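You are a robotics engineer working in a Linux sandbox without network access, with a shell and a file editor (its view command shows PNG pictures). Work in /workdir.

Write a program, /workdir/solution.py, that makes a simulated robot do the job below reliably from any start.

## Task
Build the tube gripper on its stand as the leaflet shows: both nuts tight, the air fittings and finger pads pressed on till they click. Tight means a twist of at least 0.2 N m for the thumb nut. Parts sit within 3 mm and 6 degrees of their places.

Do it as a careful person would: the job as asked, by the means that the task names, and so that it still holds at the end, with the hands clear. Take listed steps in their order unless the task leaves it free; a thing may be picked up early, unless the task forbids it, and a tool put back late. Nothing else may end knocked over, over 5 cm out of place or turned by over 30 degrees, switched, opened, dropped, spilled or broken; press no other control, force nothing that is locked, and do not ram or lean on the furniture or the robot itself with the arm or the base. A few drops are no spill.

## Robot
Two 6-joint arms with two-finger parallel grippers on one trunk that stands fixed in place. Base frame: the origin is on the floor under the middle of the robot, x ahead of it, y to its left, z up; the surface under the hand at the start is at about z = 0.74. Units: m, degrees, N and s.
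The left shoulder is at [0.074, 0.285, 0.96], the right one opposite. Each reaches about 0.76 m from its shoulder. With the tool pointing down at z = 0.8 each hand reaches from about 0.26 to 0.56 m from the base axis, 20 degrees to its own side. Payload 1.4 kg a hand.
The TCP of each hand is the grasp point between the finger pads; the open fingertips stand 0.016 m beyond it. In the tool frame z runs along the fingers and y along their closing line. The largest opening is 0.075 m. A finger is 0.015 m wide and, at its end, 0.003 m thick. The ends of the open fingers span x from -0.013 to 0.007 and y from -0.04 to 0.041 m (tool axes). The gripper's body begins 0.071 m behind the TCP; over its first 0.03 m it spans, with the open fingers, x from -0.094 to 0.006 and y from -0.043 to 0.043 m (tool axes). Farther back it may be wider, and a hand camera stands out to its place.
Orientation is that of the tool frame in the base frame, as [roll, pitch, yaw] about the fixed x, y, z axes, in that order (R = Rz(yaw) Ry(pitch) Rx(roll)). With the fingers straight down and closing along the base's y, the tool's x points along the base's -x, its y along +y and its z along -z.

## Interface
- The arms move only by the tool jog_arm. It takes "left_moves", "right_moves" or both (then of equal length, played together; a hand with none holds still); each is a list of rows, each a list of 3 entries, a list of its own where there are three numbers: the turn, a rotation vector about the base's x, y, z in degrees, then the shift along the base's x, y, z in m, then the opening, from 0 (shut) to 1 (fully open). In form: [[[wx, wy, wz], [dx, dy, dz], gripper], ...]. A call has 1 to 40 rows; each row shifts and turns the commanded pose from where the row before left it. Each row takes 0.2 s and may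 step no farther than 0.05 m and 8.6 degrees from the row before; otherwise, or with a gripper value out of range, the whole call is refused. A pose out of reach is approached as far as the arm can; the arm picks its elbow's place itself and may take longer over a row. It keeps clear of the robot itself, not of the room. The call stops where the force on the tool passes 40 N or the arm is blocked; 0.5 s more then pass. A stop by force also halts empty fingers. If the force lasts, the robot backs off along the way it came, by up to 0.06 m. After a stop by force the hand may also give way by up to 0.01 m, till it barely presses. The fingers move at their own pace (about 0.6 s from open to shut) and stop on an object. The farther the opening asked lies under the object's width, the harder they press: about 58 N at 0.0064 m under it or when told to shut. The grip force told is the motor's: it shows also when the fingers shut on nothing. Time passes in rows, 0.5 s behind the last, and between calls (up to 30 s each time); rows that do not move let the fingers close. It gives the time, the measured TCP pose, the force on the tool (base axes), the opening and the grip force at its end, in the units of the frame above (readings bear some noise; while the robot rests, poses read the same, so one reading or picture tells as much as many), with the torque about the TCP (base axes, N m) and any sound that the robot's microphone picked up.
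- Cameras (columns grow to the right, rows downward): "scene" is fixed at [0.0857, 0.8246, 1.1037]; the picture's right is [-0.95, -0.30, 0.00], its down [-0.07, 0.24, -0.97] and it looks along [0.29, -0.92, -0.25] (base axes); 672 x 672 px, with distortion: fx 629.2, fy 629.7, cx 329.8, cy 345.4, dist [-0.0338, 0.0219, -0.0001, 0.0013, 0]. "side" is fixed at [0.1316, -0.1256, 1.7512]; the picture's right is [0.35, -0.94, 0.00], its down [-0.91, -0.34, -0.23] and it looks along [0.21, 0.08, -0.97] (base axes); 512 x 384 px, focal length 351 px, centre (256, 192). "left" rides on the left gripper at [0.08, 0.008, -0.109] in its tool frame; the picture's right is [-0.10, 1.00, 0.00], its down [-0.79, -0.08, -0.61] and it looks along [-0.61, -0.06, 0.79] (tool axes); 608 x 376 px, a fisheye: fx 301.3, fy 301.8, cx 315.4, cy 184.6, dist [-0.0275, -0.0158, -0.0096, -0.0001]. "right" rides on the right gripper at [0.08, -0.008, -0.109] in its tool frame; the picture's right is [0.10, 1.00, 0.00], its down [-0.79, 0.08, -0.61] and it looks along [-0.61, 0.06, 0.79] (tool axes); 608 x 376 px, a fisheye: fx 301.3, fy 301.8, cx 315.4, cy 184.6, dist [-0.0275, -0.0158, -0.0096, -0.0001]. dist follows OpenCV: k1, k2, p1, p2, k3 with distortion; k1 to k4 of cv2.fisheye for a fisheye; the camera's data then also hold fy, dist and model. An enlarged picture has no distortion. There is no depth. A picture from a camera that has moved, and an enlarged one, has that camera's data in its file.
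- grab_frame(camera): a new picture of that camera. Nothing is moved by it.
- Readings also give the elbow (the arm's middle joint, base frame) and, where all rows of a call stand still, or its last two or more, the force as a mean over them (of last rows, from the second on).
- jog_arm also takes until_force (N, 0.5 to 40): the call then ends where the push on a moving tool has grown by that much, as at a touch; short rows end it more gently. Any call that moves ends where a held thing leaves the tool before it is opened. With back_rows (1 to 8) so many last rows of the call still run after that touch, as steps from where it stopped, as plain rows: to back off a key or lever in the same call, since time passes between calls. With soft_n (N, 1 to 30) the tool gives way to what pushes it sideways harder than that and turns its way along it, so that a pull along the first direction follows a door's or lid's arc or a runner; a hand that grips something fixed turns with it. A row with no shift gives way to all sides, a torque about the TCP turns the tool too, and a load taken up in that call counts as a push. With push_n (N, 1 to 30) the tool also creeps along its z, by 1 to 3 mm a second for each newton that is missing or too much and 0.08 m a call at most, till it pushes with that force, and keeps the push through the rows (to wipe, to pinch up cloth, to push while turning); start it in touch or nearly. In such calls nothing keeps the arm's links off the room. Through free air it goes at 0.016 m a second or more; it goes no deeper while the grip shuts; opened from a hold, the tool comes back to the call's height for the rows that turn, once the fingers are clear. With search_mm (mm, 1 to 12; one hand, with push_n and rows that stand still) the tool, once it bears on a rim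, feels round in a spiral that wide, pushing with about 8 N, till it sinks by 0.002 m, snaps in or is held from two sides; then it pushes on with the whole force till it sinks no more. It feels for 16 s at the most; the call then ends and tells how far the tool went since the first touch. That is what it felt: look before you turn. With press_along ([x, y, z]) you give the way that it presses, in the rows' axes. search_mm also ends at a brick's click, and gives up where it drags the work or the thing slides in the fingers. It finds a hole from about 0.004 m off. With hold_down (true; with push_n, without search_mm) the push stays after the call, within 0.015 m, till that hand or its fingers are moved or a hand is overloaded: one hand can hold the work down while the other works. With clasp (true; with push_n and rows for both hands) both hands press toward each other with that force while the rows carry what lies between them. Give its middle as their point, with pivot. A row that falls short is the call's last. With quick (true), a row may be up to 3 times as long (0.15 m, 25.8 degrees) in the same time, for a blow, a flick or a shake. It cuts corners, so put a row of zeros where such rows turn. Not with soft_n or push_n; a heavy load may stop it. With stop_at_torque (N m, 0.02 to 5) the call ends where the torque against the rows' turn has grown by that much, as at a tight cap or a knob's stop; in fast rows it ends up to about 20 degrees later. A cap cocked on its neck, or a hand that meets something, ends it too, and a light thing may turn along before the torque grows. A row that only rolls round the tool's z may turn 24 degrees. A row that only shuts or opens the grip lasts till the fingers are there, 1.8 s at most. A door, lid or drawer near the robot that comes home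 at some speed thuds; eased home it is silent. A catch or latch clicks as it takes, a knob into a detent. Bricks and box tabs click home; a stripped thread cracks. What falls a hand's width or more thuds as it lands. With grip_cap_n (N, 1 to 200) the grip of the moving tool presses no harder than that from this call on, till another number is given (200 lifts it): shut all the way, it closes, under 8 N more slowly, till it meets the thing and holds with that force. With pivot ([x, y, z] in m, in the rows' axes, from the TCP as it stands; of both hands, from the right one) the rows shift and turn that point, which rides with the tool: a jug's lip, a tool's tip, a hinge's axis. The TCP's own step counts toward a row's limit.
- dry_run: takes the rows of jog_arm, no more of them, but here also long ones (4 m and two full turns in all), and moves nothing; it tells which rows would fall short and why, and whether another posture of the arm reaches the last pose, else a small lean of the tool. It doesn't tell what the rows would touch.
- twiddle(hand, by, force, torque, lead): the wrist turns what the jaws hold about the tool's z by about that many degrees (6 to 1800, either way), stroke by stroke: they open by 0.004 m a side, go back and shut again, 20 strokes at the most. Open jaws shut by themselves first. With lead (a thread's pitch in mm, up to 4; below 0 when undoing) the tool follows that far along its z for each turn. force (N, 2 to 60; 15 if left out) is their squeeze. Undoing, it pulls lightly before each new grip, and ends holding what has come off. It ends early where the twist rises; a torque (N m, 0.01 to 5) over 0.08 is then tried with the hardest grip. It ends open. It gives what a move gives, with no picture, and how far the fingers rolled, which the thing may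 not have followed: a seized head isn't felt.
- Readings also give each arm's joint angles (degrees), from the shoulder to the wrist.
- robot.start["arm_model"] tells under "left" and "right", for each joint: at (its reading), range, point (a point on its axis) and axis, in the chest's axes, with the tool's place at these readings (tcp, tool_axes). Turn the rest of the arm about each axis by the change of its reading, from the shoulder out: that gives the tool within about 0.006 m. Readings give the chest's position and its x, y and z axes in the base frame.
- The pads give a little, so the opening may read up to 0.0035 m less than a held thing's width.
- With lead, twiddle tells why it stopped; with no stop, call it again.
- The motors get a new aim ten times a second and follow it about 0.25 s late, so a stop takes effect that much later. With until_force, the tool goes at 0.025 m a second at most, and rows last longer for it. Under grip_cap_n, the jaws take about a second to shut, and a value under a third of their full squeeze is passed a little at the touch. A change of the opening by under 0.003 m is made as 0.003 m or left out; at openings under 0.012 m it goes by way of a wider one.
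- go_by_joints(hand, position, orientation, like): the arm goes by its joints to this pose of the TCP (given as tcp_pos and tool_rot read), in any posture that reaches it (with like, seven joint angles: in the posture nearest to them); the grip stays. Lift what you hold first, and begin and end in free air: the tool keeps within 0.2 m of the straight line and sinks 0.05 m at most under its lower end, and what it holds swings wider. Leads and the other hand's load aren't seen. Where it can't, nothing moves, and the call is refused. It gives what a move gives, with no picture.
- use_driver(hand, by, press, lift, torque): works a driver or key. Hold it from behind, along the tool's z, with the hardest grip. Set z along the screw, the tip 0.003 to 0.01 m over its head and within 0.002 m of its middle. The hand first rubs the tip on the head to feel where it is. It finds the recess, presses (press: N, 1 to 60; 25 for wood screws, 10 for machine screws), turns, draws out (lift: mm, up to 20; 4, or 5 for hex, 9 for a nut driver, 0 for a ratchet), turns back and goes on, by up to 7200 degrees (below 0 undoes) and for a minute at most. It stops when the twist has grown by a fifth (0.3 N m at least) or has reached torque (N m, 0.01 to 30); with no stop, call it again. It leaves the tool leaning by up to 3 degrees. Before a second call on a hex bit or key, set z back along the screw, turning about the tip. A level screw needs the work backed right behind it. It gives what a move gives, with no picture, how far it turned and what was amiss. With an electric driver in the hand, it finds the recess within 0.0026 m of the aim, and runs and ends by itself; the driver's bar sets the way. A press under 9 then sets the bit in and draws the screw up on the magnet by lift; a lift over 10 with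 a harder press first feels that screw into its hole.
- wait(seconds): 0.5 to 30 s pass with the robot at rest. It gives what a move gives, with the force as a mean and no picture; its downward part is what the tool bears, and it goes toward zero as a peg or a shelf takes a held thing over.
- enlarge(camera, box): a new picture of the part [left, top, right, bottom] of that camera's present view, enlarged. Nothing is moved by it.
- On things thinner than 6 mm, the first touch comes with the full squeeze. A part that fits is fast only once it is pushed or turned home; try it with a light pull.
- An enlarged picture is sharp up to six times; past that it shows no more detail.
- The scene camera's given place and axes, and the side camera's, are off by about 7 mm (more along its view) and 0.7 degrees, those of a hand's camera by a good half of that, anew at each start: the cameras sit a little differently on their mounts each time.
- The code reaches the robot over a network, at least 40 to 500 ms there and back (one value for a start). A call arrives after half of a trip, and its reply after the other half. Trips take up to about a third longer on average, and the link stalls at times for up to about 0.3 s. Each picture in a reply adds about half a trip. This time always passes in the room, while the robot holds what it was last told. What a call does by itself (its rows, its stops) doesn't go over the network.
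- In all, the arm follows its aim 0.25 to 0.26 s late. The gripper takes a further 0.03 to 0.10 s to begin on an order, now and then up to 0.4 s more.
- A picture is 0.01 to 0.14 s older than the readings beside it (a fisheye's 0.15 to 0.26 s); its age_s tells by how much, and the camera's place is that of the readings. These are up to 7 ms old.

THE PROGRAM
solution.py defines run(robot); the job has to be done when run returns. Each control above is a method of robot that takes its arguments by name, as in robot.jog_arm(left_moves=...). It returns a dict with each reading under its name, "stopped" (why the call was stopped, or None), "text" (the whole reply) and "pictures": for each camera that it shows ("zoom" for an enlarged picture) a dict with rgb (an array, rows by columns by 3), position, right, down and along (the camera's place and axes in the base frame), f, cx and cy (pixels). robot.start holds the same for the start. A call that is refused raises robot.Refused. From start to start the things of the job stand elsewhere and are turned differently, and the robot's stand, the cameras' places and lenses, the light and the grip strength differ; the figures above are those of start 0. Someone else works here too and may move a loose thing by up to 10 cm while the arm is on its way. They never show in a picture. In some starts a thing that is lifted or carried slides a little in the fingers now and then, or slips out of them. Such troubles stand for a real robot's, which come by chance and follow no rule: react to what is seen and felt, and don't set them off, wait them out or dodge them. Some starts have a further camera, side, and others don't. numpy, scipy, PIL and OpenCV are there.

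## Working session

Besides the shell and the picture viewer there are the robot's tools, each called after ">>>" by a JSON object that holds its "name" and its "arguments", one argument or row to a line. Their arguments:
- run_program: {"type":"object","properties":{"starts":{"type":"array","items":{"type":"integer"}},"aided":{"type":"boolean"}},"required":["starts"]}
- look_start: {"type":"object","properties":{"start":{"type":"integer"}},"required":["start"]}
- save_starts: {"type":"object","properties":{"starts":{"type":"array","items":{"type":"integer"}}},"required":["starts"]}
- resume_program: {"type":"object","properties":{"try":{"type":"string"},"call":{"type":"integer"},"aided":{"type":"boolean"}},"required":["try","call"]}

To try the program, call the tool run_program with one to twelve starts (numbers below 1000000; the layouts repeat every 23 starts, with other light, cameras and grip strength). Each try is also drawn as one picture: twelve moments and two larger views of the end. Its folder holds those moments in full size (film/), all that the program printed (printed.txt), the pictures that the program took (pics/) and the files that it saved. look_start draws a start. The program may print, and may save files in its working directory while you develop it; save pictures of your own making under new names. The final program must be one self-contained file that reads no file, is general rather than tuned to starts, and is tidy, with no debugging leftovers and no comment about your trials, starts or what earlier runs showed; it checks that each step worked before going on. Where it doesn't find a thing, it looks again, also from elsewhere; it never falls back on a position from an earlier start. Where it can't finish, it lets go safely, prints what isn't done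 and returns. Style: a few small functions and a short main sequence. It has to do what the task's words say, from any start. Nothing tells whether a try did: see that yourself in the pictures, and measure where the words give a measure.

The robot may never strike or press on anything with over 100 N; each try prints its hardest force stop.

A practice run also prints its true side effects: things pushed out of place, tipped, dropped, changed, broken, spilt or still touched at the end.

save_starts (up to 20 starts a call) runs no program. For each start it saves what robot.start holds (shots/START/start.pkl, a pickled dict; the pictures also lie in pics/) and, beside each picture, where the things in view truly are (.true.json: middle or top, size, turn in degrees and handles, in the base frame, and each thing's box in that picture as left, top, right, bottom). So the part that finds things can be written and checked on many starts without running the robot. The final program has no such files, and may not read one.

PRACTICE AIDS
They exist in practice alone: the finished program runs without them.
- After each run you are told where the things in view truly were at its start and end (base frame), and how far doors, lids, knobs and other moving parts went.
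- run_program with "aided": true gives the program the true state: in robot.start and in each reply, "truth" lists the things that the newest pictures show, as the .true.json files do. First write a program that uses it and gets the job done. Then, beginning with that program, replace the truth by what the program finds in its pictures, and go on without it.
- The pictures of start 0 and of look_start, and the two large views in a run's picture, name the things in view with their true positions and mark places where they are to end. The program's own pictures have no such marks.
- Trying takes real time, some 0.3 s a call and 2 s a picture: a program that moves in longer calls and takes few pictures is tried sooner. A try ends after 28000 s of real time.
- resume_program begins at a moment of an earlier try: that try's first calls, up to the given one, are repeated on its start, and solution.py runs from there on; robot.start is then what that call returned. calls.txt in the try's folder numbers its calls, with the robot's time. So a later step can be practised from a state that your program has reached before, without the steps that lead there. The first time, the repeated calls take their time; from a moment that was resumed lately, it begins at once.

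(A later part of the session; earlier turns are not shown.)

>>> {"name": "run_program", "arguments": {
  "starts": [24,48,27,34,60,38,26,30,31,32,33,36]
}}

```text
start 24: the program ran to its end; ended at 861 s after 448 calls; force stops 0; side effects: none; picture: runs/039_start24/film.png
truly, at the start (base frame, m): gripper stand middle [0.574, 0.289, 0.782], turned -180.0 degrees; spacer plate middle [0.434, 0.502, 0.757], turned -67.0 degrees; gripper body middle [0.623, 0.47, 0.81], turned -67.0 degrees; dowel pin middle [0.385, -0.043, 0.766], turned -36.0 degrees; jaw sensor middle [0.53, 0.065, 0.772], turned -90.0 degrees; gripper finger middle [0.345, -0.034, 0.767], turned -160.0 degrees; dowel pin middle [0.329, 0.016, 0.756], turned -82.0 degrees; jaw sensor middle [0.53, 0.02, 0.772], turned -90.0 degrees; gripper finger middle [0.417, 0.151, 0.767], turned -89.0 degrees; thumb nut middle [0.414, 0.078, 0.758], turned 26.0 degrees; red air fitting middle [0.477, -0.117, 0.747], turned -103.0 degrees; finger pad middle [0.373, 0.041, 0.758], turned 160.0 degrees; thumb nut middle [0.347, 0.206, 0.758], turned -16.0 degrees; blue air fitting middle [0.569, 0.046, 0.757], turned -36.0 degrees; finger pad middle [0.672, 0.157, 0.75], turned 31.0 degrees; beige kit board middle [0.495, 0.2, 0.752], turned -90.0 degrees
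truly, at the end (base frame, m): gripper stand middle [0.574, 0.289, 0.782], turned -180.0 degrees; spacer plate middle [0.574, 0.278, 0.787], turned -180.0 degrees; gripper body middle [0.573, 0.285, 0.853], turned -180.0 degrees; dowel pin middle [0.61, 0.268, 0.785], turned 146.0 degrees; jaw sensor middle [0.53, 0.065, 0.772], turned -90.0 degrees; gripper finger middle [0.345, -0.034, 0.767], turned -160.0 degrees; dowel pin middle [0.538, 0.268, 0.785], turned -61.0 degrees; jaw sensor middle [0.53, 0.02, 0.772], turned -90.0 degrees; gripper finger middle [0.417, 0.151, 0.767], turned -89.0 degrees; thumb nut middle [0.414, 0.078, 0.758], turned 26.0 degrees; red air fitting middle [0.477, -0.117, 0.747], turned -103.0 degrees; finger pad middle [0.373, 0.041, 0.758], turned 163.0 degrees; thumb nut middle [0.347, 0.206, 0.758], turned -16.0 degrees; blue air fitting middle [0.569, 0.046, 0.757], turned -36.0 degrees; finger pad middle [0.672, 0.157, 0.75], turned 31.0 degrees; beige kit board middle [0.495, 0.2, 0.752], turned -90.0 degrees
truly, parts that move: brown mailer front wall turns from 90 (shut) to 0 (open) degrees: 0 at the start, 0 to 0 on the way, 0 at the end; brown mailer left front ear turns from 90 (shut) to 0 (open) degrees: -0 at the start, -0 to -0 on the way, -0 at the end; brown mailer left inner wall turns from 90 (shut) to 0 (open) degrees: 0 at the start, 0 to 0 on the way, 0 at the end
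DevStop too many failures. Done 4

start 48: the program ran to its end; ended at 2184 s after 1130 calls; force stops 0; side effects: none; picture: runs/039_start48/film.png
truly, at the start (base frame, m): gripper stand middle [0.346, 0.262, 0.782], turned 3.0 degrees; spacer plate middle [0.28, 0.485, 0.761], turned 132.0 degrees; gripper body middle [0.51, 0.472, 0.81], turned 97.0 degrees; dowel pin middle [0.378, 0.153, 0.766], turned -167.0 degrees; jaw sensor middle [0.425, 0.084, 0.772], turned -88.0 degrees; gripper finger middle [0.407, 0.392, 0.767], turned 109.0 degrees; dowel pin middle [0.329, -0.026, 0.766], turned -12.0 degrees; jaw sensor middle [0.426, 0.039, 0.772], turned -88.0 degrees; gripper finger middle [0.293, 0.122, 0.767], turned 156.0 degrees; thumb nut middle [0.508, 0.242, 0.758], turned 125.0 degrees; red air fitting middle [0.285, -0.008, 0.757], turned -159.0 degrees; finger pad middle [0.5, -0.092, 0.75], turned -89.0 degrees; thumb nut middle [0.503, 0.124, 0.758], turned 117.0 degrees; blue air fitting middle [0.556, 0.256, 0.751], turned 28.0 degrees; finger pad middle [0.525, 0.077, 0.758], turned -35.0 degrees; beige kit board middle [0.387, 0.218, 0.752], turned -88.0 degrees
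truly, at the end (base frame, m): gripper stand middle [0.346, 0.262, 0.782], turned 3.0 degrees; spacer plate middle [0.344, 0.271, 0.787], turned 3.0 degrees; gripper body middle [0.345, 0.265, 0.853], turned 3.0 degrees; dowel pin middle [0.381, 0.284, 0.785], turned 75.0 degrees; jaw sensor middle [0.359, 0.303, 0.845], turned 3.0 degrees; gripper finger middle [0.327, 0.271, 0.886], turned 3.0 degrees; dowel pin middle [0.309, 0.281, 0.785], turned 154.0 degrees; jaw sensor middle [0.327, 0.302, 0.845], turned 3.0 degrees; gripper finger middle [0.362, 0.272, 0.886], turned -177.0 degrees; thumb nut middle [0.283, 0.269, 0.808], turned -108.0 degrees; red air fitting middle [0.33, 0.231, 0.848], turned -117.0 degrees; finger pad middle [0.326, 0.271, 0.913], turned 2.0 degrees; thumb nut middle [0.407, 0.274, 0.808], turned 35.0 degrees; blue air fitting middle [0.362, 0.232, 0.848], turned -88.0 degrees; finger pad middle [0.362, 0.272, 0.913], turned -178.0 degrees; brown mailer front wall middle [0.267, -0.49, 0.741], turned to 0.0 degrees (shut 90.0, open 0.0)
truly, parts that move: brown mailer front wall turns from 90 (shut) to 0 (open) degrees: 0 at the start, 0 to 0 on the way, 0 at the end; brown mailer left outer wall turns from 90 (shut) to 0 (open) degrees: 0 at the start, 0 to 0 on the way, 0 at the end; brown mailer left inner wall turns from 90 (shut) to 0 (open) degrees: 0 at the start, 0 to 0 on the way, 0 at the end
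The gripper is built.

start 27: the program ran to its end; ended at 1734 s after 1105 calls; force stops 3, the hardest at 40 N; side effects: none; picture: runs/039_start27/film.png
truly, at the start (base frame, m): gripper stand middle [0.554, 0.028, 0.781], turned -178.0 degrees; spacer plate middle [0.391, 0.329, 0.758], turned -102.0 degrees; gripper body middle [0.608, 0.243, 0.81], turned 24.0 degrees; dowel pin middle [0.274, -0.026, 0.756], turned -58.0 degrees; jaw sensor middle [0.495, -0.103, 0.772], turned -90.0 degrees; gripper finger middle [0.514, -0.295, 0.748], turned -72.0 degrees; dowel pin middle [0.393, -0.064, 0.766], turned -153.0 degrees; jaw sensor middle [0.495, -0.148, 0.772], turned -90.0 degrees; gripper finger middle [0.43, -0.026, 0.767], turned -168.0 degrees; thumb nut middle [0.289, -0.081, 0.75], turned -129.0 degrees; red air fitting middle [0.422, -0.093, 0.757], turned 149.0 degrees; finger pad middle [0.283, -0.16, 0.75], turned -170.0 degrees; thumb nut middle [0.358, -0.199, 0.758], turned 29.0 degrees; blue air fitting middle [0.596, -0.168, 0.757], turned 132.0 degrees; finger pad middle [0.371, 0.114, 0.758], turned -107.0 degrees; beige kit board middle [0.46, 0.032, 0.752], turned -90.0 degrees
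truly, at the end (base frame, m): gripper stand middle [0.406, 0.076, 0.782], turned -136.0 degrees; spacer plate middle [0.412, 0.07, 0.787], turned -136.0 degrees; gripper body middle [0.408, 0.074, 0.853], turned -136.0 degrees; dowel pin middle [0.446, 0.086, 0.785], turned -89.0 degrees; jaw sensor middle [0.421, 0.036, 0.845], turned -136.0 degrees; gripper finger middle [0.399, 0.057, 0.886], turned 44.0 degrees; dowel pin middle [0.394, 0.036, 0.785], turned 158.0 degrees; jaw sensor middle [0.445, 0.058, 0.845], turned -136.0 degrees; gripper finger middle [0.425, 0.082, 0.886], turned -136.0 degrees; thumb nut middle [0.368, 0.026, 0.808], turned -176.0 degrees; red air fitting middle [0.396, 0.109, 0.848], turned 63.0 degrees; finger pad middle [0.399, 0.057, 0.913], turned -135.0 degrees; thumb nut middle [0.457, 0.112, 0.808], turned -103.0 degrees; blue air fitting middle [0.373, 0.087, 0.848], turned -149.0 degrees; finger pad middle [0.425, 0.082, 0.913], turned 44.0 degrees; brown mailer left front ear middle [0.318, -0.555, 0.741], turned to -0.0 degrees (shut 90.0, open 0.0)
truly, parts that move: brown mailer left front ear turns from 90 (shut) to 0 (open) degrees: -0 at the start, -0 to -0 on the way, -0 at the end
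The gripper is built.

start 34: the program ran to its end; ended at 3191 s after 1881 calls; force stops 0; side effects: none; picture: runs/039_start34/film.png
truly, at the start (base frame, m): gripper stand middle [0.507, 0.14, 0.782], turned -91.0 degrees; spacer plate middle [0.4, 0.426, 0.759], turned -120.0 degrees; gripper body middle [0.66, 0.34, 0.809], turned -143.0 degrees; dowel pin middle [0.37, -0.151, 0.766], turned 125.0 degrees; jaw sensor middle [0.515, 0.004, 0.772], turned -91.0 degrees; gripper finger middle [0.333, 0.288, 0.767], turned 72.0 degrees; dowel pin middle [0.515, -0.122, 0.766], turned -140.0 degrees; jaw sensor middle [0.515, -0.041, 0.772], turned -91.0 degrees; gripper finger middle [0.448, 0.014, 0.767], turned -82.0 degrees; thumb nut middle [0.627, 0.051, 0.758], turned 100.0 degrees; red air fitting middle [0.619, 0.089, 0.757], turned 18.0 degrees; finger pad middle [0.396, -0.18, 0.75], turned -102.0 degrees; thumb nut middle [0.371, -0.007, 0.758], turned 162.0 degrees; blue air fitting middle [0.407, 0.157, 0.757], turned -138.0 degrees; finger pad middle [0.632, -0.1, 0.758], turned -13.0 degrees; beige kit board middle [0.483, 0.14, 0.752], turned -91.0 degrees
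truly, at the end (base frame, m): gripper stand middle [0.508, 0.14, 0.782], turned -91.0 degrees; spacer plate middle [0.518, 0.14, 0.787], turned -91.0 degrees; gripper body middle [0.512, 0.139, 0.853], turned -90.0 degrees; dowel pin middle [0.528, 0.103, 0.785], turned 154.0 degrees; jaw sensor middle [0.548, 0.123, 0.845], turned -91.0 degrees; gripper finger middle [0.517, 0.157, 0.886], turned 89.0 degrees; dowel pin middle [0.529, 0.175, 0.785], turned -97.0 degrees; jaw sensor middle [0.548, 0.154, 0.845], turned -90.0 degrees; gripper finger middle [0.517, 0.121, 0.886], turned -90.0 degrees; thumb nut middle [0.519, 0.202, 0.808], turned -11.0 degrees; red air fitting middle [0.478, 0.155, 0.848], turned 122.0 degrees; finger pad middle [0.518, 0.157, 0.913], turned -90.0 degrees; thumb nut middle [0.517, 0.078, 0.808], turned 134.0 degrees; blue air fitting middle [0.477, 0.123, 0.848], turned -143.0 degrees; finger pad middle [0.517, 0.121, 0.913], turned -91.0 degrees; brown mailer left front ear middle [0.368, -0.455, 0.741], turned to -0.0 degrees (shut 90.0, open 0.0)
truly, parts that move: brown mailer left front ear turns from 90 (shut) to 0 (open) degrees: -0 at the start, -0 to -0 on the way, -0 at the end; brown mailer left inner wall turns from 90 (shut) to 0 (open) degrees: 0 at the start, 0 to 0 on the way, 0 at the end
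The gripper is built.

start 60: the program ran to its end; ended at 1800 s after 1026 calls; force stops 0; side effects: none; picture: runs/039_start60/film.png
truly, at the start (base frame, m): gripper stand middle [0.462, 0.067, 0.782], turned -89.0 degrees; spacer plate middle [0.36, 0.35, 0.759], turned 47.0 degrees; gripper body middle [0.652, 0.199, 0.798], turned -96.0 degrees; dowel pin middle [0.378, 0.177, 0.766], turned -16.0 degrees; jaw sensor middle [0.474, -0.068, 0.772], turned -89.0 degrees; gripper finger middle [0.361, 0.115, 0.767], turned 111.0 degrees; dowel pin middle [0.419, -0.099, 0.766], turned 162.0 degrees; jaw sensor middle [0.475, -0.113, 0.772], turned -89.0 degrees; gripper finger middle [0.574, -0.064, 0.767], turned 94.0 degrees; thumb nut middle [0.36, 0.036, 0.758], turned 84.0 degrees; red air fitting middle [0.61, -0.092, 0.751], turned -74.0 degrees; finger pad middle [0.291, 0.047, 0.758], turned -145.0 degrees; thumb nut middle [0.266, -0.152, 0.753], turned 89.0 degrees; blue air fitting middle [0.586, -0.197, 0.757], turned -92.0 degrees; finger pad middle [0.588, 0.068, 0.758], turned -123.0 degrees; beige kit board middle [0.437, 0.066, 0.752], turned -89.0 degrees
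truly, at the end (base frame, m): gripper stand middle [0.462, 0.067, 0.782], turned -89.0 degrees; spacer plate middle [0.471, 0.067, 0.787], turned -89.0 degrees; gripper body middle [0.465, 0.067, 0.853], turned -89.0 degrees; dowel pin middle [0.483, 0.031, 0.785], turned -30.0 degrees; jaw sensor middle [0.502, 0.051, 0.845], turned -89.0 degrees; gripper finger middle [0.471, 0.085, 0.886], turned 92.0 degrees; dowel pin middle [0.482, 0.103, 0.785], turned -32.0 degrees; jaw sensor middle [0.502, 0.084, 0.845], turned -89.0 degrees; gripper finger middle [0.472, 0.049, 0.886], turned 91.0 degrees; thumb nut middle [0.471, 0.129, 0.808], turned -158.0 degrees; red air fitting middle [0.431, 0.082, 0.848], turned -164.0 degrees; finger pad middle [0.472, 0.049, 0.913], turned 91.0 degrees; thumb nut middle [0.473, 0.005, 0.808], turned -61.0 degrees; blue air fitting middle [0.432, 0.05, 0.848], turned 142.0 degrees; finger pad middle [0.471, 0.085, 0.913], turned 92.0 degrees; brown mailer left front ear middle [0.318, -0.505, 0.741], turned to -0.0 degrees (shut 90.0, open 0.0)
truly, parts that move: brown mailer left front ear turns from 90 (shut) to 0 (open) degrees: -0 at the start, -0 to -0 on the way, -0 at the end; brown mailer left inner wall turns from 90 (shut) to 0 (open) degrees: 0 at the start, 0 to 0 on the way, 0 at the end
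The gripper is built.

start 38: the program ran to its end; ended at 3463 s after 1854 calls; force stops 0; side effects: none; picture: runs/039_start38/film.png
truly, at the start (base frame, m): gripper stand middle [0.589, 0.075, 0.782], turned -98.0 degrees; spacer plate middle [0.422, 0.338, 0.763], turned 14.0 degrees; gripper body middle [0.612, 0.251, 0.81], turned -176.0 degrees; dowel pin middle [0.488, -0.063, 0.766], turned -163.0 degrees; jaw sensor middle [0.54, -0.057, 0.772], turned -90.0 degrees; gripper finger middle [0.372, 0.003, 0.767], turned 47.0 degrees; dowel pin middle [0.37, -0.08, 0.766], turned -176.0 degrees; jaw sensor middle [0.54, -0.102, 0.772], turned -90.0 degrees; gripper finger middle [0.481, 0.214, 0.767], turned -75.0 degrees; thumb nut middle [0.436, -0.034, 0.758], turned -61.0 degrees; red air fitting middle [0.507, -0.21, 0.757], turned -32.0 degrees; finger pad middle [0.369, 0.093, 0.758], turned -47.0 degrees; thumb nut middle [0.488, 0.122, 0.758], turned 102.0 degrees; blue air fitting middle [0.424, 0.047, 0.757], turned 104.0 degrees; finger pad middle [0.346, 0.212, 0.758], turned 177.0 degrees; beige kit board middle [0.505, 0.078, 0.752], turned -90.0 degrees
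truly, at the end (base frame, m): gripper stand middle [0.47, 0.107, 0.782], turned -167.0 degrees; spacer plate middle [0.472, 0.098, 0.787], turned -167.0 degrees; gripper body middle [0.471, 0.104, 0.853], turned -167.0 degrees; dowel pin middle [0.44, 0.079, 0.785], turned 15.0 degrees; jaw sensor middle [0.539, -0.074, 0.77], turned -89.0 degrees; gripper finger middle [0.325, -0.016, 0.753], turned -170.0 degrees; dowel pin middle [0.51, 0.095, 0.785], turned -151.0 degrees; jaw sensor middle [0.541, -0.123, 0.768], turned 90.0 degrees; gripper finger middle [0.485, 0.211, 0.767], turned -58.0 degrees; thumb nut middle [0.412, 0.084, 0.808], turned -91.0 degrees; red air fitting middle [0.508, -0.209, 0.758], turned 47.0 degrees; finger pad middle [0.379, 0.259, 0.758], turned -98.0 degrees; thumb nut middle [0.533, 0.111, 0.808], turned -129.0 degrees; blue air fitting middle [0.364, -0.023, 0.757], turned -21.0 degrees; finger pad middle [0.346, 0.213, 0.758], turned 178.0 degrees; beige kit board middle [0.504, 0.078, 0.752], turned -90.0 degrees
truly, parts that move: brown mailer left front ear turns from 90 (shut) to 0 (open) degrees: -0 at the start, -0 to -0 on the way, -0 at the end
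DevStop too long. Done 6

start 26: the program ran to its end; ended at 1896 s after 1128 calls; force stops 0; side effects: none; picture: runs/039_start26/film.png
truly, at the start (base frame, m): gripper stand middle [0.527, 0.102, 0.782], turned 9.0 degrees; spacer plate middle [0.367, 0.383, 0.761], turned -164.0 degrees; gripper body middle [0.554, 0.311, 0.81], turned -29.0 degrees; dowel pin middle [0.599, -0.091, 0.766], turned 128.0 degrees; jaw sensor middle [0.48, -0.025, 0.772], turned -92.0 degrees; gripper finger middle [0.425, -0.12, 0.767], turned 93.0 degrees; dowel pin middle [0.315, 0.066, 0.766], turned 107.0 degrees; jaw sensor middle [0.478, -0.07, 0.772], turned -92.0 degrees; gripper finger middle [0.353, -0.148, 0.767], turned -33.0 degrees; thumb nut middle [0.613, -0.053, 0.752], turned 48.0 degrees; red air fitting middle [0.275, 0.044, 0.75], turned 138.0 degrees; finger pad middle [0.309, 0.122, 0.758], turned -146.0 degrees; thumb nut middle [0.275, -0.032, 0.753], turned -134.0 degrees; blue air fitting middle [0.439, -0.176, 0.757], turned 37.0 degrees; finger pad middle [0.575, -0.1, 0.758], turned 59.0 degrees; beige kit board middle [0.45, 0.111, 0.752], turned -92.0 degrees
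truly, at the end (base frame, m): gripper stand middle [0.477, 0.164, 0.782], turned 59.0 degrees; spacer plate middle [0.468, 0.169, 0.787], turned 59.0 degrees; gripper body middle [0.473, 0.166, 0.853], turned 60.0 degrees; jaw sensor middle [0.449, 0.199, 0.845], turned -120.0 degrees; gripper finger middle [0.459, 0.154, 0.886], turned -120.0 degrees; dowel pin middle [0.477, 0.206, 0.785], turned -28.0 degrees; jaw sensor middle [0.433, 0.171, 0.845], turned -120.0 degrees; gripper finger middle [0.477, 0.185, 0.886], turned 60.0 degrees; thumb nut middle [0.436, 0.116, 0.808], turned 36.0 degrees; red air fitting middle [0.494, 0.135, 0.848], turned -66.0 degrees; finger pad middle [0.477, 0.185, 0.913], turned 61.0 degrees; thumb nut middle [0.5, 0.223, 0.808], turned -56.0 degrees; blue air fitting middle [0.51, 0.163, 0.848], turned 79.0 degrees; finger pad middle [0.459, 0.154, 0.913], turned -120.0 degrees; brown mailer left front ear middle [0.318, -0.455, 0.741], turned to -0.0 degrees (shut 90.0, open 0.0); brown mailer front wall middle [0.317, -0.59, 0.741], turned to 0.0 degrees (shut 90.0, open 0.0)
truly, parts that move: brown mailer left front ear turns from 90 (shut) to 0 (open) degrees: -0 at the start, -0 to -0 on the way, -0 at the end; brown mailer front wall turns from 90 (shut) to 0 (open) degrees: 0 at the start, 0 to 0 on the way, 0 at the end
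The gripper is built.

start 30: the program ran to its end; ended at 3460 s after 1952 calls; force stops 0; side effects: none; picture: runs/039_start30/film.png
truly, at the start (base frame, m): gripper stand middle [0.36, 0.061, 0.782], turned 166.0 degrees; spacer plate middle [0.35, 0.302, 0.764], turned -46.0 degrees; gripper body middle [0.57, 0.248, 0.81], turned 151.0 degrees; dowel pin middle [0.374, -0.246, 0.756], turned 64.0 degrees; jaw sensor middle [0.467, -0.074, 0.772], turned -89.0 degrees; gripper finger middle [0.301, 0.189, 0.767], turned -88.0 degrees; dowel pin middle [0.51, 0.143, 0.766], turned 19.0 degrees; jaw sensor middle [0.468, -0.119, 0.772], turned -89.0 degrees; gripper finger middle [0.379, 0.18, 0.767], turned 66.0 degrees; thumb nut middle [0.602, -0.14, 0.752], turned 16.0 degrees; red air fitting middle [0.602, 0.087, 0.759], turned -6.0 degrees; finger pad middle [0.364, -0.137, 0.758], turned 106.0 degrees; thumb nut middle [0.41, -0.061, 0.758], turned 107.0 degrees; blue air fitting middle [0.473, -0.169, 0.757], turned 107.0 degrees; finger pad middle [0.562, 0.022, 0.758], turned 101.0 degrees; beige kit board middle [0.43, 0.06, 0.752], turned -89.0 degrees
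truly, at the end (base frame, m): gripper stand middle [0.36, 0.061, 0.782], turned 166.0 degrees; spacer plate middle [0.358, 0.052, 0.787], turned 166.0 degrees; gripper body middle [0.359, 0.058, 0.853], turned 167.0 degrees; dowel pin middle [0.32, 0.05, 0.785], turned -18.0 degrees; jaw sensor middle [0.335, 0.025, 0.845], turned -17.0 degrees; gripper finger middle [0.34, 0.056, 0.886], turned -13.0 degrees; dowel pin middle [0.39, 0.033, 0.785], turned -10.0 degrees; jaw sensor middle [0.366, 0.018, 0.845], turned -14.0 degrees; gripper finger middle [0.375, 0.047, 0.886], turned -13.0 degrees; thumb nut middle [0.297, 0.067, 0.808], turned 47.0 degrees; red air fitting middle [0.383, 0.087, 0.848], turned -130.0 degrees; finger pad middle [0.375, 0.048, 0.913], turned 166.0 degrees; thumb nut middle [0.417, 0.037, 0.808], turned -152.0 degrees; blue air fitting middle [0.351, 0.094, 0.848], turned 132.0 degrees; finger pad middle [0.34, 0.056, 0.913], turned 166.0 degrees; brown mailer left front ear middle [0.318, -0.505, 0.741], turned to -0.0 degrees (shut 90.0, open 0.0)
truly, parts that move: brown mailer left front ear turns from 90 (shut) to 0 (open) degrees: -0 at the start, -0 to -0 on the way, -0 at the end; brown mailer left inner wall turns from 90 (shut) to 0 (open) degrees: 0 at the start, 0 to 0 on the way, 0 at the end
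The gripper is built.

start 31: the program ran to its end; ended at 2147 s after 1072 calls; force stops 1, the hardest at 40 N; side effects: none; picture: runs/039_start31/film.png
truly, at the start (base frame, m): gripper stand middle [0.476, 0.103, 0.782], turned -92.0 degrees; spacer plate middle [0.305, 0.316, 0.756], turned -71.0 degrees; gripper body middle [0.554, 0.326, 0.81], turned 156.0 degrees; dowel pin middle [0.521, -0.124, 0.766], turned -157.0 degrees; jaw sensor middle [0.482, -0.032, 0.772], turned -92.0 degrees; gripper finger middle [0.299, 0.189, 0.767], turned -70.0 degrees; dowel pin middle [0.595, 0.09, 0.766], turned 144.0 degrees; jaw sensor middle [0.481, -0.077, 0.772], turned -92.0 degrees; gripper finger middle [0.291, 0.008, 0.767], turned -86.0 degrees; thumb nut middle [0.328, -0.077, 0.758], turned 143.0 degrees; red air fitting middle [0.339, 0.061, 0.757], turned 172.0 degrees; finger pad middle [0.358, 0.154, 0.758], turned -116.0 degrees; thumb nut middle [0.476, -0.207, 0.75], turned -165.0 degrees; blue air fitting middle [0.407, -0.16, 0.757], turned 158.0 degrees; finger pad middle [0.268, 0.114, 0.75], turned -155.0 degrees; beige kit board middle [0.451, 0.104, 0.752], turned -92.0 degrees
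truly, at the end (base frame, m): gripper stand middle [0.477, 0.104, 0.782], turned -92.0 degrees; spacer plate middle [0.486, 0.103, 0.787], turned -92.0 degrees; gripper body middle [0.48, 0.104, 0.853], turned -92.0 degrees; dowel pin middle [0.496, 0.067, 0.785], turned 163.0 degrees; jaw sensor middle [0.517, 0.087, 0.845], turned -92.0 degrees; gripper finger middle [0.485, 0.086, 0.886], turned -91.0 degrees; dowel pin middle [0.499, 0.139, 0.785], turned -173.0 degrees; jaw sensor middle [0.518, 0.119, 0.845], turned -92.0 degrees; gripper finger middle [0.487, 0.122, 0.886], turned 88.0 degrees; thumb nut middle [0.485, 0.041, 0.808], turned 65.0 degrees; red air fitting middle [0.447, 0.121, 0.848], turned -105.0 degrees; finger pad middle [0.487, 0.122, 0.913], turned 88.0 degrees; thumb nut middle [0.489, 0.165, 0.808], turned 37.0 degrees; blue air fitting middle [0.446, 0.089, 0.848], turned -44.0 degrees; finger pad middle [0.486, 0.086, 0.913], turned -92.0 degrees; brown mailer left front ear middle [0.318, -0.455, 0.741], turned to -0.0 degrees (shut 90.0, open 0.0)
truly, parts that move: brown mailer left front ear turns from 90 (shut) to 0 (open) degrees: -0 at the start, -0 to -0 on the way, -0 at the end; brown mailer left inner wall turns from 90 (shut) to 0 (open) degrees: 0 at the start, 0 to 0 on the way, 0 at the end
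The gripper is built.

start 32: the program ran to its end; ended at 3416 s after 1562 calls; force stops 1, the hardest at 40 N; side effects: none; picture: runs/039_start32/film.png
truly, at the start (base frame, m): gripper stand middle [0.539, 0.214, 0.781], turned 164.0 degrees; spacer plate middle [0.304, 0.392, 0.756], turned 60.0 degrees; gripper body middle [0.56, 0.41, 0.81], turned -34.0 degrees; dowel pin middle [0.524, 0.041, 0.766], turned 73.0 degrees; jaw sensor middle [0.442, 0.014, 0.772], turned -93.0 degrees; gripper finger middle [0.283, 0.024, 0.767], turned 139.0 degrees; dowel pin middle [0.518, 0.079, 0.766], turned -87.0 degrees; jaw sensor middle [0.439, -0.031, 0.772], turned -93.0 degrees; gripper finger middle [0.224, 0.205, 0.75], turned -103.0 degrees; thumb nut middle [0.432, -0.138, 0.758], turned 179.0 degrees; red air fitting middle [0.273, -0.117, 0.757], turned 16.0 degrees; finger pad middle [0.304, 0.238, 0.758], turned 36.0 degrees; thumb nut middle [0.459, -0.093, 0.758], turned 30.0 degrees; blue air fitting middle [0.254, 0.071, 0.757], turned -27.0 degrees; finger pad middle [0.337, -0.112, 0.758], turned 68.0 degrees; beige kit board middle [0.414, 0.15, 0.752], turned -93.0 degrees
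truly, at the end (base frame, m): gripper stand middle [0.484, 0.19, 0.782], turned 127.0 degrees; spacer plate middle [0.475, 0.184, 0.787], turned 127.0 degrees; gripper body middle [0.481, 0.187, 0.853], turned 127.0 degrees; dowel pin middle [0.489, 0.148, 0.785], turned -71.0 degrees; jaw sensor middle [0.442, 0.177, 0.845], turned -54.0 degrees; gripper finger middle [0.466, 0.198, 0.886], turned -54.0 degrees; dowel pin middle [0.445, 0.206, 0.785], turned -98.0 degrees; jaw sensor middle [0.461, 0.152, 0.845], turned -53.0 degrees; gripper finger middle [0.487, 0.169, 0.886], turned -54.0 degrees; thumb nut middle [0.439, 0.233, 0.808], turned 136.0 degrees; red air fitting middle [0.518, 0.194, 0.848], turned 67.0 degrees; finger pad middle [0.466, 0.198, 0.913], turned -53.0 degrees; thumb nut middle [0.513, 0.134, 0.808], turned 44.0 degrees; blue air fitting middle [0.499, 0.22, 0.848], turned 85.0 degrees; finger pad middle [0.487, 0.169, 0.913], turned -53.0 degrees; brown mailer left front ear middle [0.268, -0.405, 0.741], turned to -0.0 degrees (shut 90.0, open 0.0)
truly, parts that move: brown mailer left front ear turns from 90 (shut) to 0 (open) degrees: -0 at the start, -0 to -0 on the way, -0 at the end; brown mailer left outer wall turns from 90 (shut) to 0 (open) degrees: 0 at the start, 0 to 0 on the way, 0 at the end
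The gripper is built.

start 33: the program ran to its end; ended at 2426 s after 1303 calls; force stops 0; side effects: none; picture: runs/039_start33/film.png
truly, at the start (base frame, m): gripper stand middle [0.468, 0.197, 0.782], turned -92.0 degrees; spacer plate middle [0.364, 0.372, 0.763], turned 160.0 degrees; gripper body middle [0.52, 0.422, 0.81], turned 80.0 degrees; dowel pin middle [0.312, 0.191, 0.766], turned -31.0 degrees; jaw sensor middle [0.473, 0.061, 0.772], turned -92.0 degrees; gripper finger middle [0.311, 0.032, 0.767], turned 10.0 degrees; dowel pin middle [0.384, -0.117, 0.744], turned 174.0 degrees; jaw sensor middle [0.472, 0.016, 0.772], turned -92.0 degrees; gripper finger middle [0.282, 0.131, 0.767], turned 160.0 degrees; thumb nut middle [0.356, -0.064, 0.758], turned 167.0 degrees; red air fitting middle [0.583, -0.052, 0.757], turned -102.0 degrees; finger pad middle [0.348, 0.145, 0.758], turned 109.0 degrees; thumb nut middle [0.573, 0.138, 0.758], turned 66.0 degrees; blue air fitting middle [0.447, 0.006, 0.757], turned 3.0 degrees; finger pad middle [0.629, 0.17, 0.75], turned -30.0 degrees; beige kit board middle [0.443, 0.198, 0.752], turned -92.0 degrees
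truly, at the end (base frame, m): gripper stand middle [0.468, 0.197, 0.782], turned -92.0 degrees; spacer plate middle [0.478, 0.196, 0.787], turned -92.0 degrees; gripper body middle [0.472, 0.197, 0.853], turned -93.0 degrees; dowel pin middle [0.491, 0.232, 0.785], turned -144.0 degrees; jaw sensor middle [0.509, 0.179, 0.845], turned -92.0 degrees; gripper finger middle [0.479, 0.214, 0.886], turned 88.0 degrees; dowel pin middle [0.488, 0.16, 0.785], turned 134.0 degrees; jaw sensor middle [0.51, 0.211, 0.845], turned -93.0 degrees; gripper finger middle [0.477, 0.179, 0.886], turned -92.0 degrees; thumb nut middle [0.481, 0.258, 0.808], turned 6.0 degrees; red air fitting middle [0.439, 0.214, 0.848], turned 113.0 degrees; finger pad middle [0.479, 0.214, 0.913], turned -93.0 degrees; thumb nut middle [0.476, 0.134, 0.808], turned 42.0 degrees; blue air fitting middle [0.438, 0.182, 0.848], turned 121.0 degrees; finger pad middle [0.478, 0.178, 0.913], turned 87.0 degrees; brown mailer front wall middle [0.317, -0.49, 0.741], turned to 0.0 degrees (shut 90.0, open 0.0)
truly, parts that move: brown mailer front wall turns from 90 (shut) to 0 (open) degrees: 0 at the start, 0 to 0 on the way, 0 at the end; brown mailer left front ear turns from 90 (shut) to 0 (open) degrees: -0 at the start, -0 to -0 on the way, -0 at the end; brown mailer left inner wall turns from 90 (shut) to 0 (open) degrees: 0 at the start, 0 to 0 on the way, 0 at the end
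The gripper is built.

start 36: the program ran to its end; ended at 1830 s after 1085 calls; force stops 0; side effects: none; picture: runs/039_start36/film.png
truly, at the start (base frame, m): gripper stand middle [0.497, 0.021, 0.782], turned -90.0 degrees; spacer plate middle [0.347, 0.003, 0.756], turned -102.0 degrees; gripper body middle [0.657, 0.218, 0.807], turned 123.0 degrees; dowel pin middle [0.617, -0.185, 0.766], turned 159.0 degrees; jaw sensor middle [0.506, -0.114, 0.772], turned -90.0 degrees; gripper finger middle [0.433, -0.167, 0.767], turned -75.0 degrees; dowel pin middle [0.371, -0.245, 0.766], turned 167.0 degrees; jaw sensor middle [0.505, -0.159, 0.772], turned -90.0 degrees; gripper finger middle [0.462, -0.261, 0.767], turned -119.0 degrees; thumb nut middle [0.647, -0.081, 0.753], turned -91.0 degrees; red air fitting middle [0.651, 0.017, 0.747], turned -18.0 degrees; finger pad middle [0.507, 0.143, 0.758], turned -40.0 degrees; thumb nut middle [0.511, -0.203, 0.758], turned -130.0 degrees; blue air fitting middle [0.644, -0.278, 0.747], turned 26.0 degrees; finger pad middle [0.405, 0.004, 0.758], turned 174.0 degrees; sample label middle [0.586, -0.385, 0.815], turned -90.0 degrees
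truly, at the end (base frame, m): gripper stand middle [0.431, 0.075, 0.782], turned -144.0 degrees; spacer plate middle [0.436, 0.067, 0.787], turned -144.0 degrees; gripper body middle [0.433, 0.072, 0.853], turned -144.0 degrees; dowel pin middle [0.414, 0.037, 0.785], turned -152.0 degrees; jaw sensor middle [0.442, 0.033, 0.845], turned -144.0 degrees; gripper finger middle [0.451, 0.078, 0.886], turned -144.0 degrees; dowel pin middle [0.472, 0.079, 0.785], turned -161.0 degrees; jaw sensor middle [0.468, 0.052, 0.845], turned 36.0 degrees; gripper finger middle [0.422, 0.057, 0.886], turned -145.0 degrees; thumb nut middle [0.386, 0.03, 0.808], turned -174.0 degrees; red air fitting middle [0.426, 0.109, 0.848], turned 162.0 degrees; finger pad middle [0.422, 0.057, 0.913], turned -144.0 degrees; thumb nut middle [0.487, 0.103, 0.808], turned 103.0 degrees; blue air fitting middle [0.4, 0.09, 0.848], turned -111.0 degrees; finger pad middle [0.451, 0.078, 0.913], turned -144.0 degrees; brown mailer left front ear middle [0.368, -0.555, 0.741], turned to -0.0 degrees (shut 90.0, open 0.0)
truly, parts that move: brown mailer left front ear turns from 90 (shut) to 0 (open) degrees: -0 at the start, -0 to -0 on the way, -0 at the end; brown mailer left inner wall turns from 90 (shut) to 0 (open) degrees: 0 at the start, 0 to 0 on the way, 0 at the end
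The gripper is built.
```

```bash
cd /workdir; rm -rf src_039; cp -r src src_039; for s in 24 48 27 34 60 38 26 30 31 32 33 36; do echo "== $s: $(grep -c '> heard.*snap\|snap' runs/039_start$s/log.txt) snaps"; grep "Trying" runs/039_start$s/log.txt | sed 's/ c[0-9]*\] !! Trying again:/]/' | cut -c1-90 | tr '\n' ';' | cut -c1-900; echo; done
```

```text
== 24: 0 snaps
[400 766s] no grip gets the nut to its place;[406 778s] no grip gets the nut to its place;[412 790s] no grip gets the nut to its place;[418 801s] no grip gets the nut to its place;[424 812s] no grip gets the nut to its place;[430 824s] no grip gets the nut to its place;[436 836s] no grip gets the nut to its place;[442 848s] no grip gets the nut to its place;[448 860s] no grip gets the nut to its place;

== 48: 4 snaps
[699 1401s] the fingers do not get down beside the blue fitting;

== 27: 4 snaps
[455 683s] a pose is beyond the left arm's reach;

== 34: 4 snaps
[195 360s] the fingers do not get down beside the red fitting;[887 1558s] no finger is to be seen;[1018 1763s] no finger is to be seen;[1148 1953s] no finger is to be seen;[1281 2158s] no finger is to be seen;[1418 2372s] no finger is to be seen;[1552 2578s] no finger is to be seen;

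== 60: 4 snaps

== 38: 0 snaps
[664 1358s] a pose is beyond the right arm's reach;[716 1438s] a pose is beyond the right arm's reach;[969 1871s] no sensor is to be seen;[1128 2156s] no sensor is to be seen;[1297 2475s] no sensor is to be seen;[1448 2742s] no sensor is to be seen;[1593 3003s] no sensor is to be seen;[1738 3259s] no sensor is to be seen;

== 26: 4 snaps
[524 835s] the fingers do not get down beside the nut;[725 1196s] the fingers do not get down beside the red fitting;

== 30: 4 snaps
[466 903s] the right arm stopped: stopped in row 17 (right hand): the held thing left the ;[674 1321s] the fingers do not get down beside the red fitting;[731 1400s] the fingers do not get down beside the blue fitting;[944 1757s] no finger is to be seen;[1101 2043s] no finger is to be seen;[1252 2298s] no finger is to be seen;[1396 2541s] no finger is to be seen;[1532 2763s] no finger is to be seen;[1665 2981s] no finger is to be seen;

== 31: 5 snaps
[487 1020s] a pose is beyond the left arm's reach;[495 1047s] a pose is beyond the left arm's reach;[501 1058s] the stand is not where it was;[510 1076s] the stand is not where it was;[511 1079s] the left arm stopped: stopped in row 1 (left hand): the force on the tool pass;[522 1100s] a pose is beyond the left arm's reach;[656 1449s] the fingers do not get down beside the sensor;[776 1632s] the fingers do not get down beside the blue fitting;

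== 32: 4 snaps
[325 637s] the fingers do not get down beside the spacer;[348 682s] the fingers do not get down beside the spacer;[723 1583s] the red fitting is not where it was;[820 1778s] the fingers do not get down beside the blue fitting;[874 1899s] the fingers do not get down beside the blue fitting;[1191 2545s] the pad does not go in;[1422 3024s] the pad does not go in;[1477 3210s] the pad does not come into a suitable grip;[1490 3256s] the left arm stopped: stopped in row 1 (left hand): the force on the tool pas;

== 33: 4 snaps
[243 413s] the dowel is not where it was;[263 455s] the dowel is not where it was;[321 550s] the dowel is not where it was;[700 1296s] a pose is beyond the left arm's reach;[850 1505s] the fingers missed the blue fitting;[895 1577s] the fingers missed the blue fitting;[1192 2065s] the pad does not go in;[1258 2348s] the pad does not come into a suitable grip;

== 36: 4 snaps
[722 1294s] a pose is beyond the right arm's reach;[793 1399s] the fingers do not get down beside the red fitting;
```

```bash
cd /workdir; grep -v "fit stand\|push\|obs \|hold " runs/039_start24/log.txt | cut -c1-210 | sed -n '1,70p'
```

```text
[69 119s c28] parcel [array([  0.,   0.,  -0., 387., 117.,   0.])]
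[69 119s c28] stand [577.5 279.2 782. ] yaw -179.5 tilt 0.5 awk 8.6 [[1.1, -0.0, 0.3, -1.0, 2.4, -2.0], [-0.3, 0.4, 0.2, -1.1, -1.0, -1.3]]
[69 119s c28] CHECK calibrated 69
[69 119s c28] - survey
[103 202s c55] inspect spacer True v 32 [436.7 501.9 757.3] moved 2.2 tilt 7.0 sup 0.83 col 0.97 credit 0.33
[107 222s c56] inspect red fitting True v 33 [ 480.4 -119.3  749. ] moved 1.5 tilt 90.0 sup 0.78 col 0.73 credit 0.35
[111 233s c56] inspect blue fitting True v 34 [572.6  47.4 764.8] moved 5.7 tilt 92.0 sup 0.88 col 0.79 credit 0.41
[117 244s c59] inspect pad True v 36 [377.5  39.2 758.3] moved 2.5 tilt 90.0 sup 0.82 col 0.98 credit 0.42
[126 261s c64] inspect pad True v 39 [679.  155.6 749.9] moved 2.3 tilt 92.0 sup 0.82 col 0.92 credit 0.42
[129 269s c66] inspect nut True v 40 [419.5  75.7 756.9] moved 1.0 tilt 1.0 sup 0.73 col 0.99 credit 0.33
[132 274s c67] inspect nut True v 41 [350.7 205.2 755.2] moved 3.5 tilt 2.0 sup 0.74 col 0.96 credit 0.34
[138 285s c69] inspect sensor True v 43 [534.   18.7 774.5] moved 2.9 tilt 3.0 sup 0.83 col 0.84 credit 0.15
[144 295s c71] inspect sensor True v 45 [533.8  62.7 775.5] moved 4.2 tilt 2.0 sup 0.80 col 0.85 credit 0.19
[153 315s c76] inspect dowel False v 48 [718.2 517.2 756.7] moved 25.2 tilt 90.0 sup 0.05 col 1.00 credit -1.07
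[157 325s c76] inspect dowel True v 49 [387.9 -45.3 767.6] moved 2.7 tilt 1.0 sup 0.81 col 1.00 credit 0.61
[167 343s c78] inspect dowel False v 52 [694.4 525.2 768. ] moved 16.3 tilt 5.0 sup 0.00 col 1.00 credit -1.05
[176 357s c80] inspect dowel False v 55 [722.8 476.7 749.8] moved 18.8 tilt 99.0 sup 0.27 col 1.00 credit -1.55
[180 366s c80] inspect dowel False v 56 [344.3 -66.2 746. ] moved 0.0 tilt 90.0 sup 0.62 col 1.00 credit 0.31
[184 375s c81] inspect dowel False v 57 [632.6 416.  754.1] moved 0.0 tilt 94.0 sup 0.44 col 1.00 credit -0.31
[187 380s c81] inspect dowel True v 58 [331.7  15.6 763.4] moved 5.4 tilt 1.0 sup 0.80 col 1.00 credit 0.42
[240 483s c99] inspect body True v 75 [627.4 471.5 811.4] moved 8.5 tilt 0.0 sup 0.74 col 0.87 credit 0.29
[243 491s c101] inspect finger True v 76 [421.7 149.4 768.3] moved 3.0 tilt 0.0 sup 0.90 col 1.00 credit 0.40
[246 495s c102] inspect finger True v 77 [350.8 -37.8 770. ] moved 5.1 tilt 0.0 sup 0.87 col 0.99 credit 0.37
[246 495s c102] stand [577.5 279.2 782. ] yaw -179.5 tilt 0.5 awk 8.6 [[1.1, -0.0, 0.3, -1.0, 2.4, -2.0], [-0.3, 0.4, 0.2, -1.1, -1.0, -1.3]]
[246 495s c102] CHECK surveyed 246
[246 495s c102] plan_haul now 8.6 cost inf (0, 0) -10 
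[246 495s c109] stand [577.5 279.2 782. ] yaw -179.5 tilt 0.5 awk 8.6 [[1.1, -0.0, 0.3, -1.0, 2.4, -2.0], [-0.3, 0.4, 0.2, -1.1, -1.0, -1.3]]
[246 495s c109] CHECK step 0 dowel 246
[246 495s c109] - insert
[246 495s c115] plan dowel [388. -45. 768.] left skew [ 0. -0. -0.] w 8 open 24.0 24.0 tilt 16.0 15.0 q [-37.  54.  76.  50.  13. -94.] [-13.  70.  41.  66. -16. 110.] final
[246 495s c115] - pick
[277 560s c116] sighted dowel [ 0.9 -0.2  0.  -0.3  0.5  0.6]
[277 560s c116] DONE dowel failures 0 64s
[277 560s c116] CHECK step 1 dowel 277
[277 560s c116] - insert
[277 560s c122] plan dowel [332.  16. 763.] left skew [0. 0. 0.] w 8 open 24.0 24.0 tilt 14.0 15.0 q [-59.  48.  88.  50. -15.  67.] [-15.  56.  68.  57. -17.  92.] final
[277 560s c122] - pick
[309 616s c123] sighted dowel [ 0.6 -0.   0.1 -0.2  0.5 -0.3]
[309 616s c123] DONE dowel failures 0 57s
[309 616s c123] CHECK step 2 spacer 309
[309 616s c123] - insert
[309 616s c124] plan spacer [437. 502. 757.] left skew [ 0. -0.  0.] w 44 open 60.0 60.0 tilt 9.0 15.0 q [ 29.  49.  83.  50. -11. -81.] [-3. 61. 54. 52. -3. -1.] final
[309 616s c124] - pick
[342 668s c126] sighted spacer [-0.3 -0.   0.  -0.2  0.5 -0.9]
[342 668s c126] DONE spacer failures 0 52s
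[342 668s c126] CHECK step 3 body 342
[342 668s c126] - insert
[342 668s c128] plan body [627. 471. 811.] left skew [-0. -0.  0.] w 42.0 open 58.0 58.0 tilt 45.0 45.0 q [15. 48. 74. 14. -8. -3.] [-33.  44.  78.  33.  36.  55.] ('stage', array([456., -43., 750.]), np.float6
[342 668s c128] - pick
[353 689s c130] - put_down
[365 712s c131] plan body [454. -37. 817.] left skew [-0.  0. -0.] w 10.0 open 26.0 26.0 tilt 30.0 30.0 q [-47.  42.  74.  42. -21. -36.] [-4. 34. 80. 37. -4. -1.] final
[365 712s c131] - pick
[400 766s c134] sighted body [-0.3  0.3 -0.2  0.1 -0.  -0.7]
[400 766s c134] DONE body failures 0 98s
[400 766s c134] CHECK step 4 nut 400
[400 766s c134] - insert
[400 766s c136] - recover
[400 766s c136] !! Trying again: no grip gets the nut to its place
[400 766s c136] - survey
[403 773s c137] review dropped []
[406 778s c138] inspect nut True v 108 [419.9  76.1 758.6] moved 1.1 tilt 2.0 sup 0.73 col 0.98 credit 0.33
[406 778s c138] - insert
[406 778s c140] - recover
[406 778s c140] !! Trying again: no grip gets the nut to its place
[406 778s c140] - survey
[409 785s c141] review dropped []
[412 790s c141] inspect nut True v 110 [420.1  76.4 758.6] moved 2.8 tilt 1.0 sup 0.73 col 0.99 credit 0.33
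[412 790s c141] - insert
[412 790s c143] - recover
[412 790s c143] !! Trying again: no grip gets the nut to its place
```

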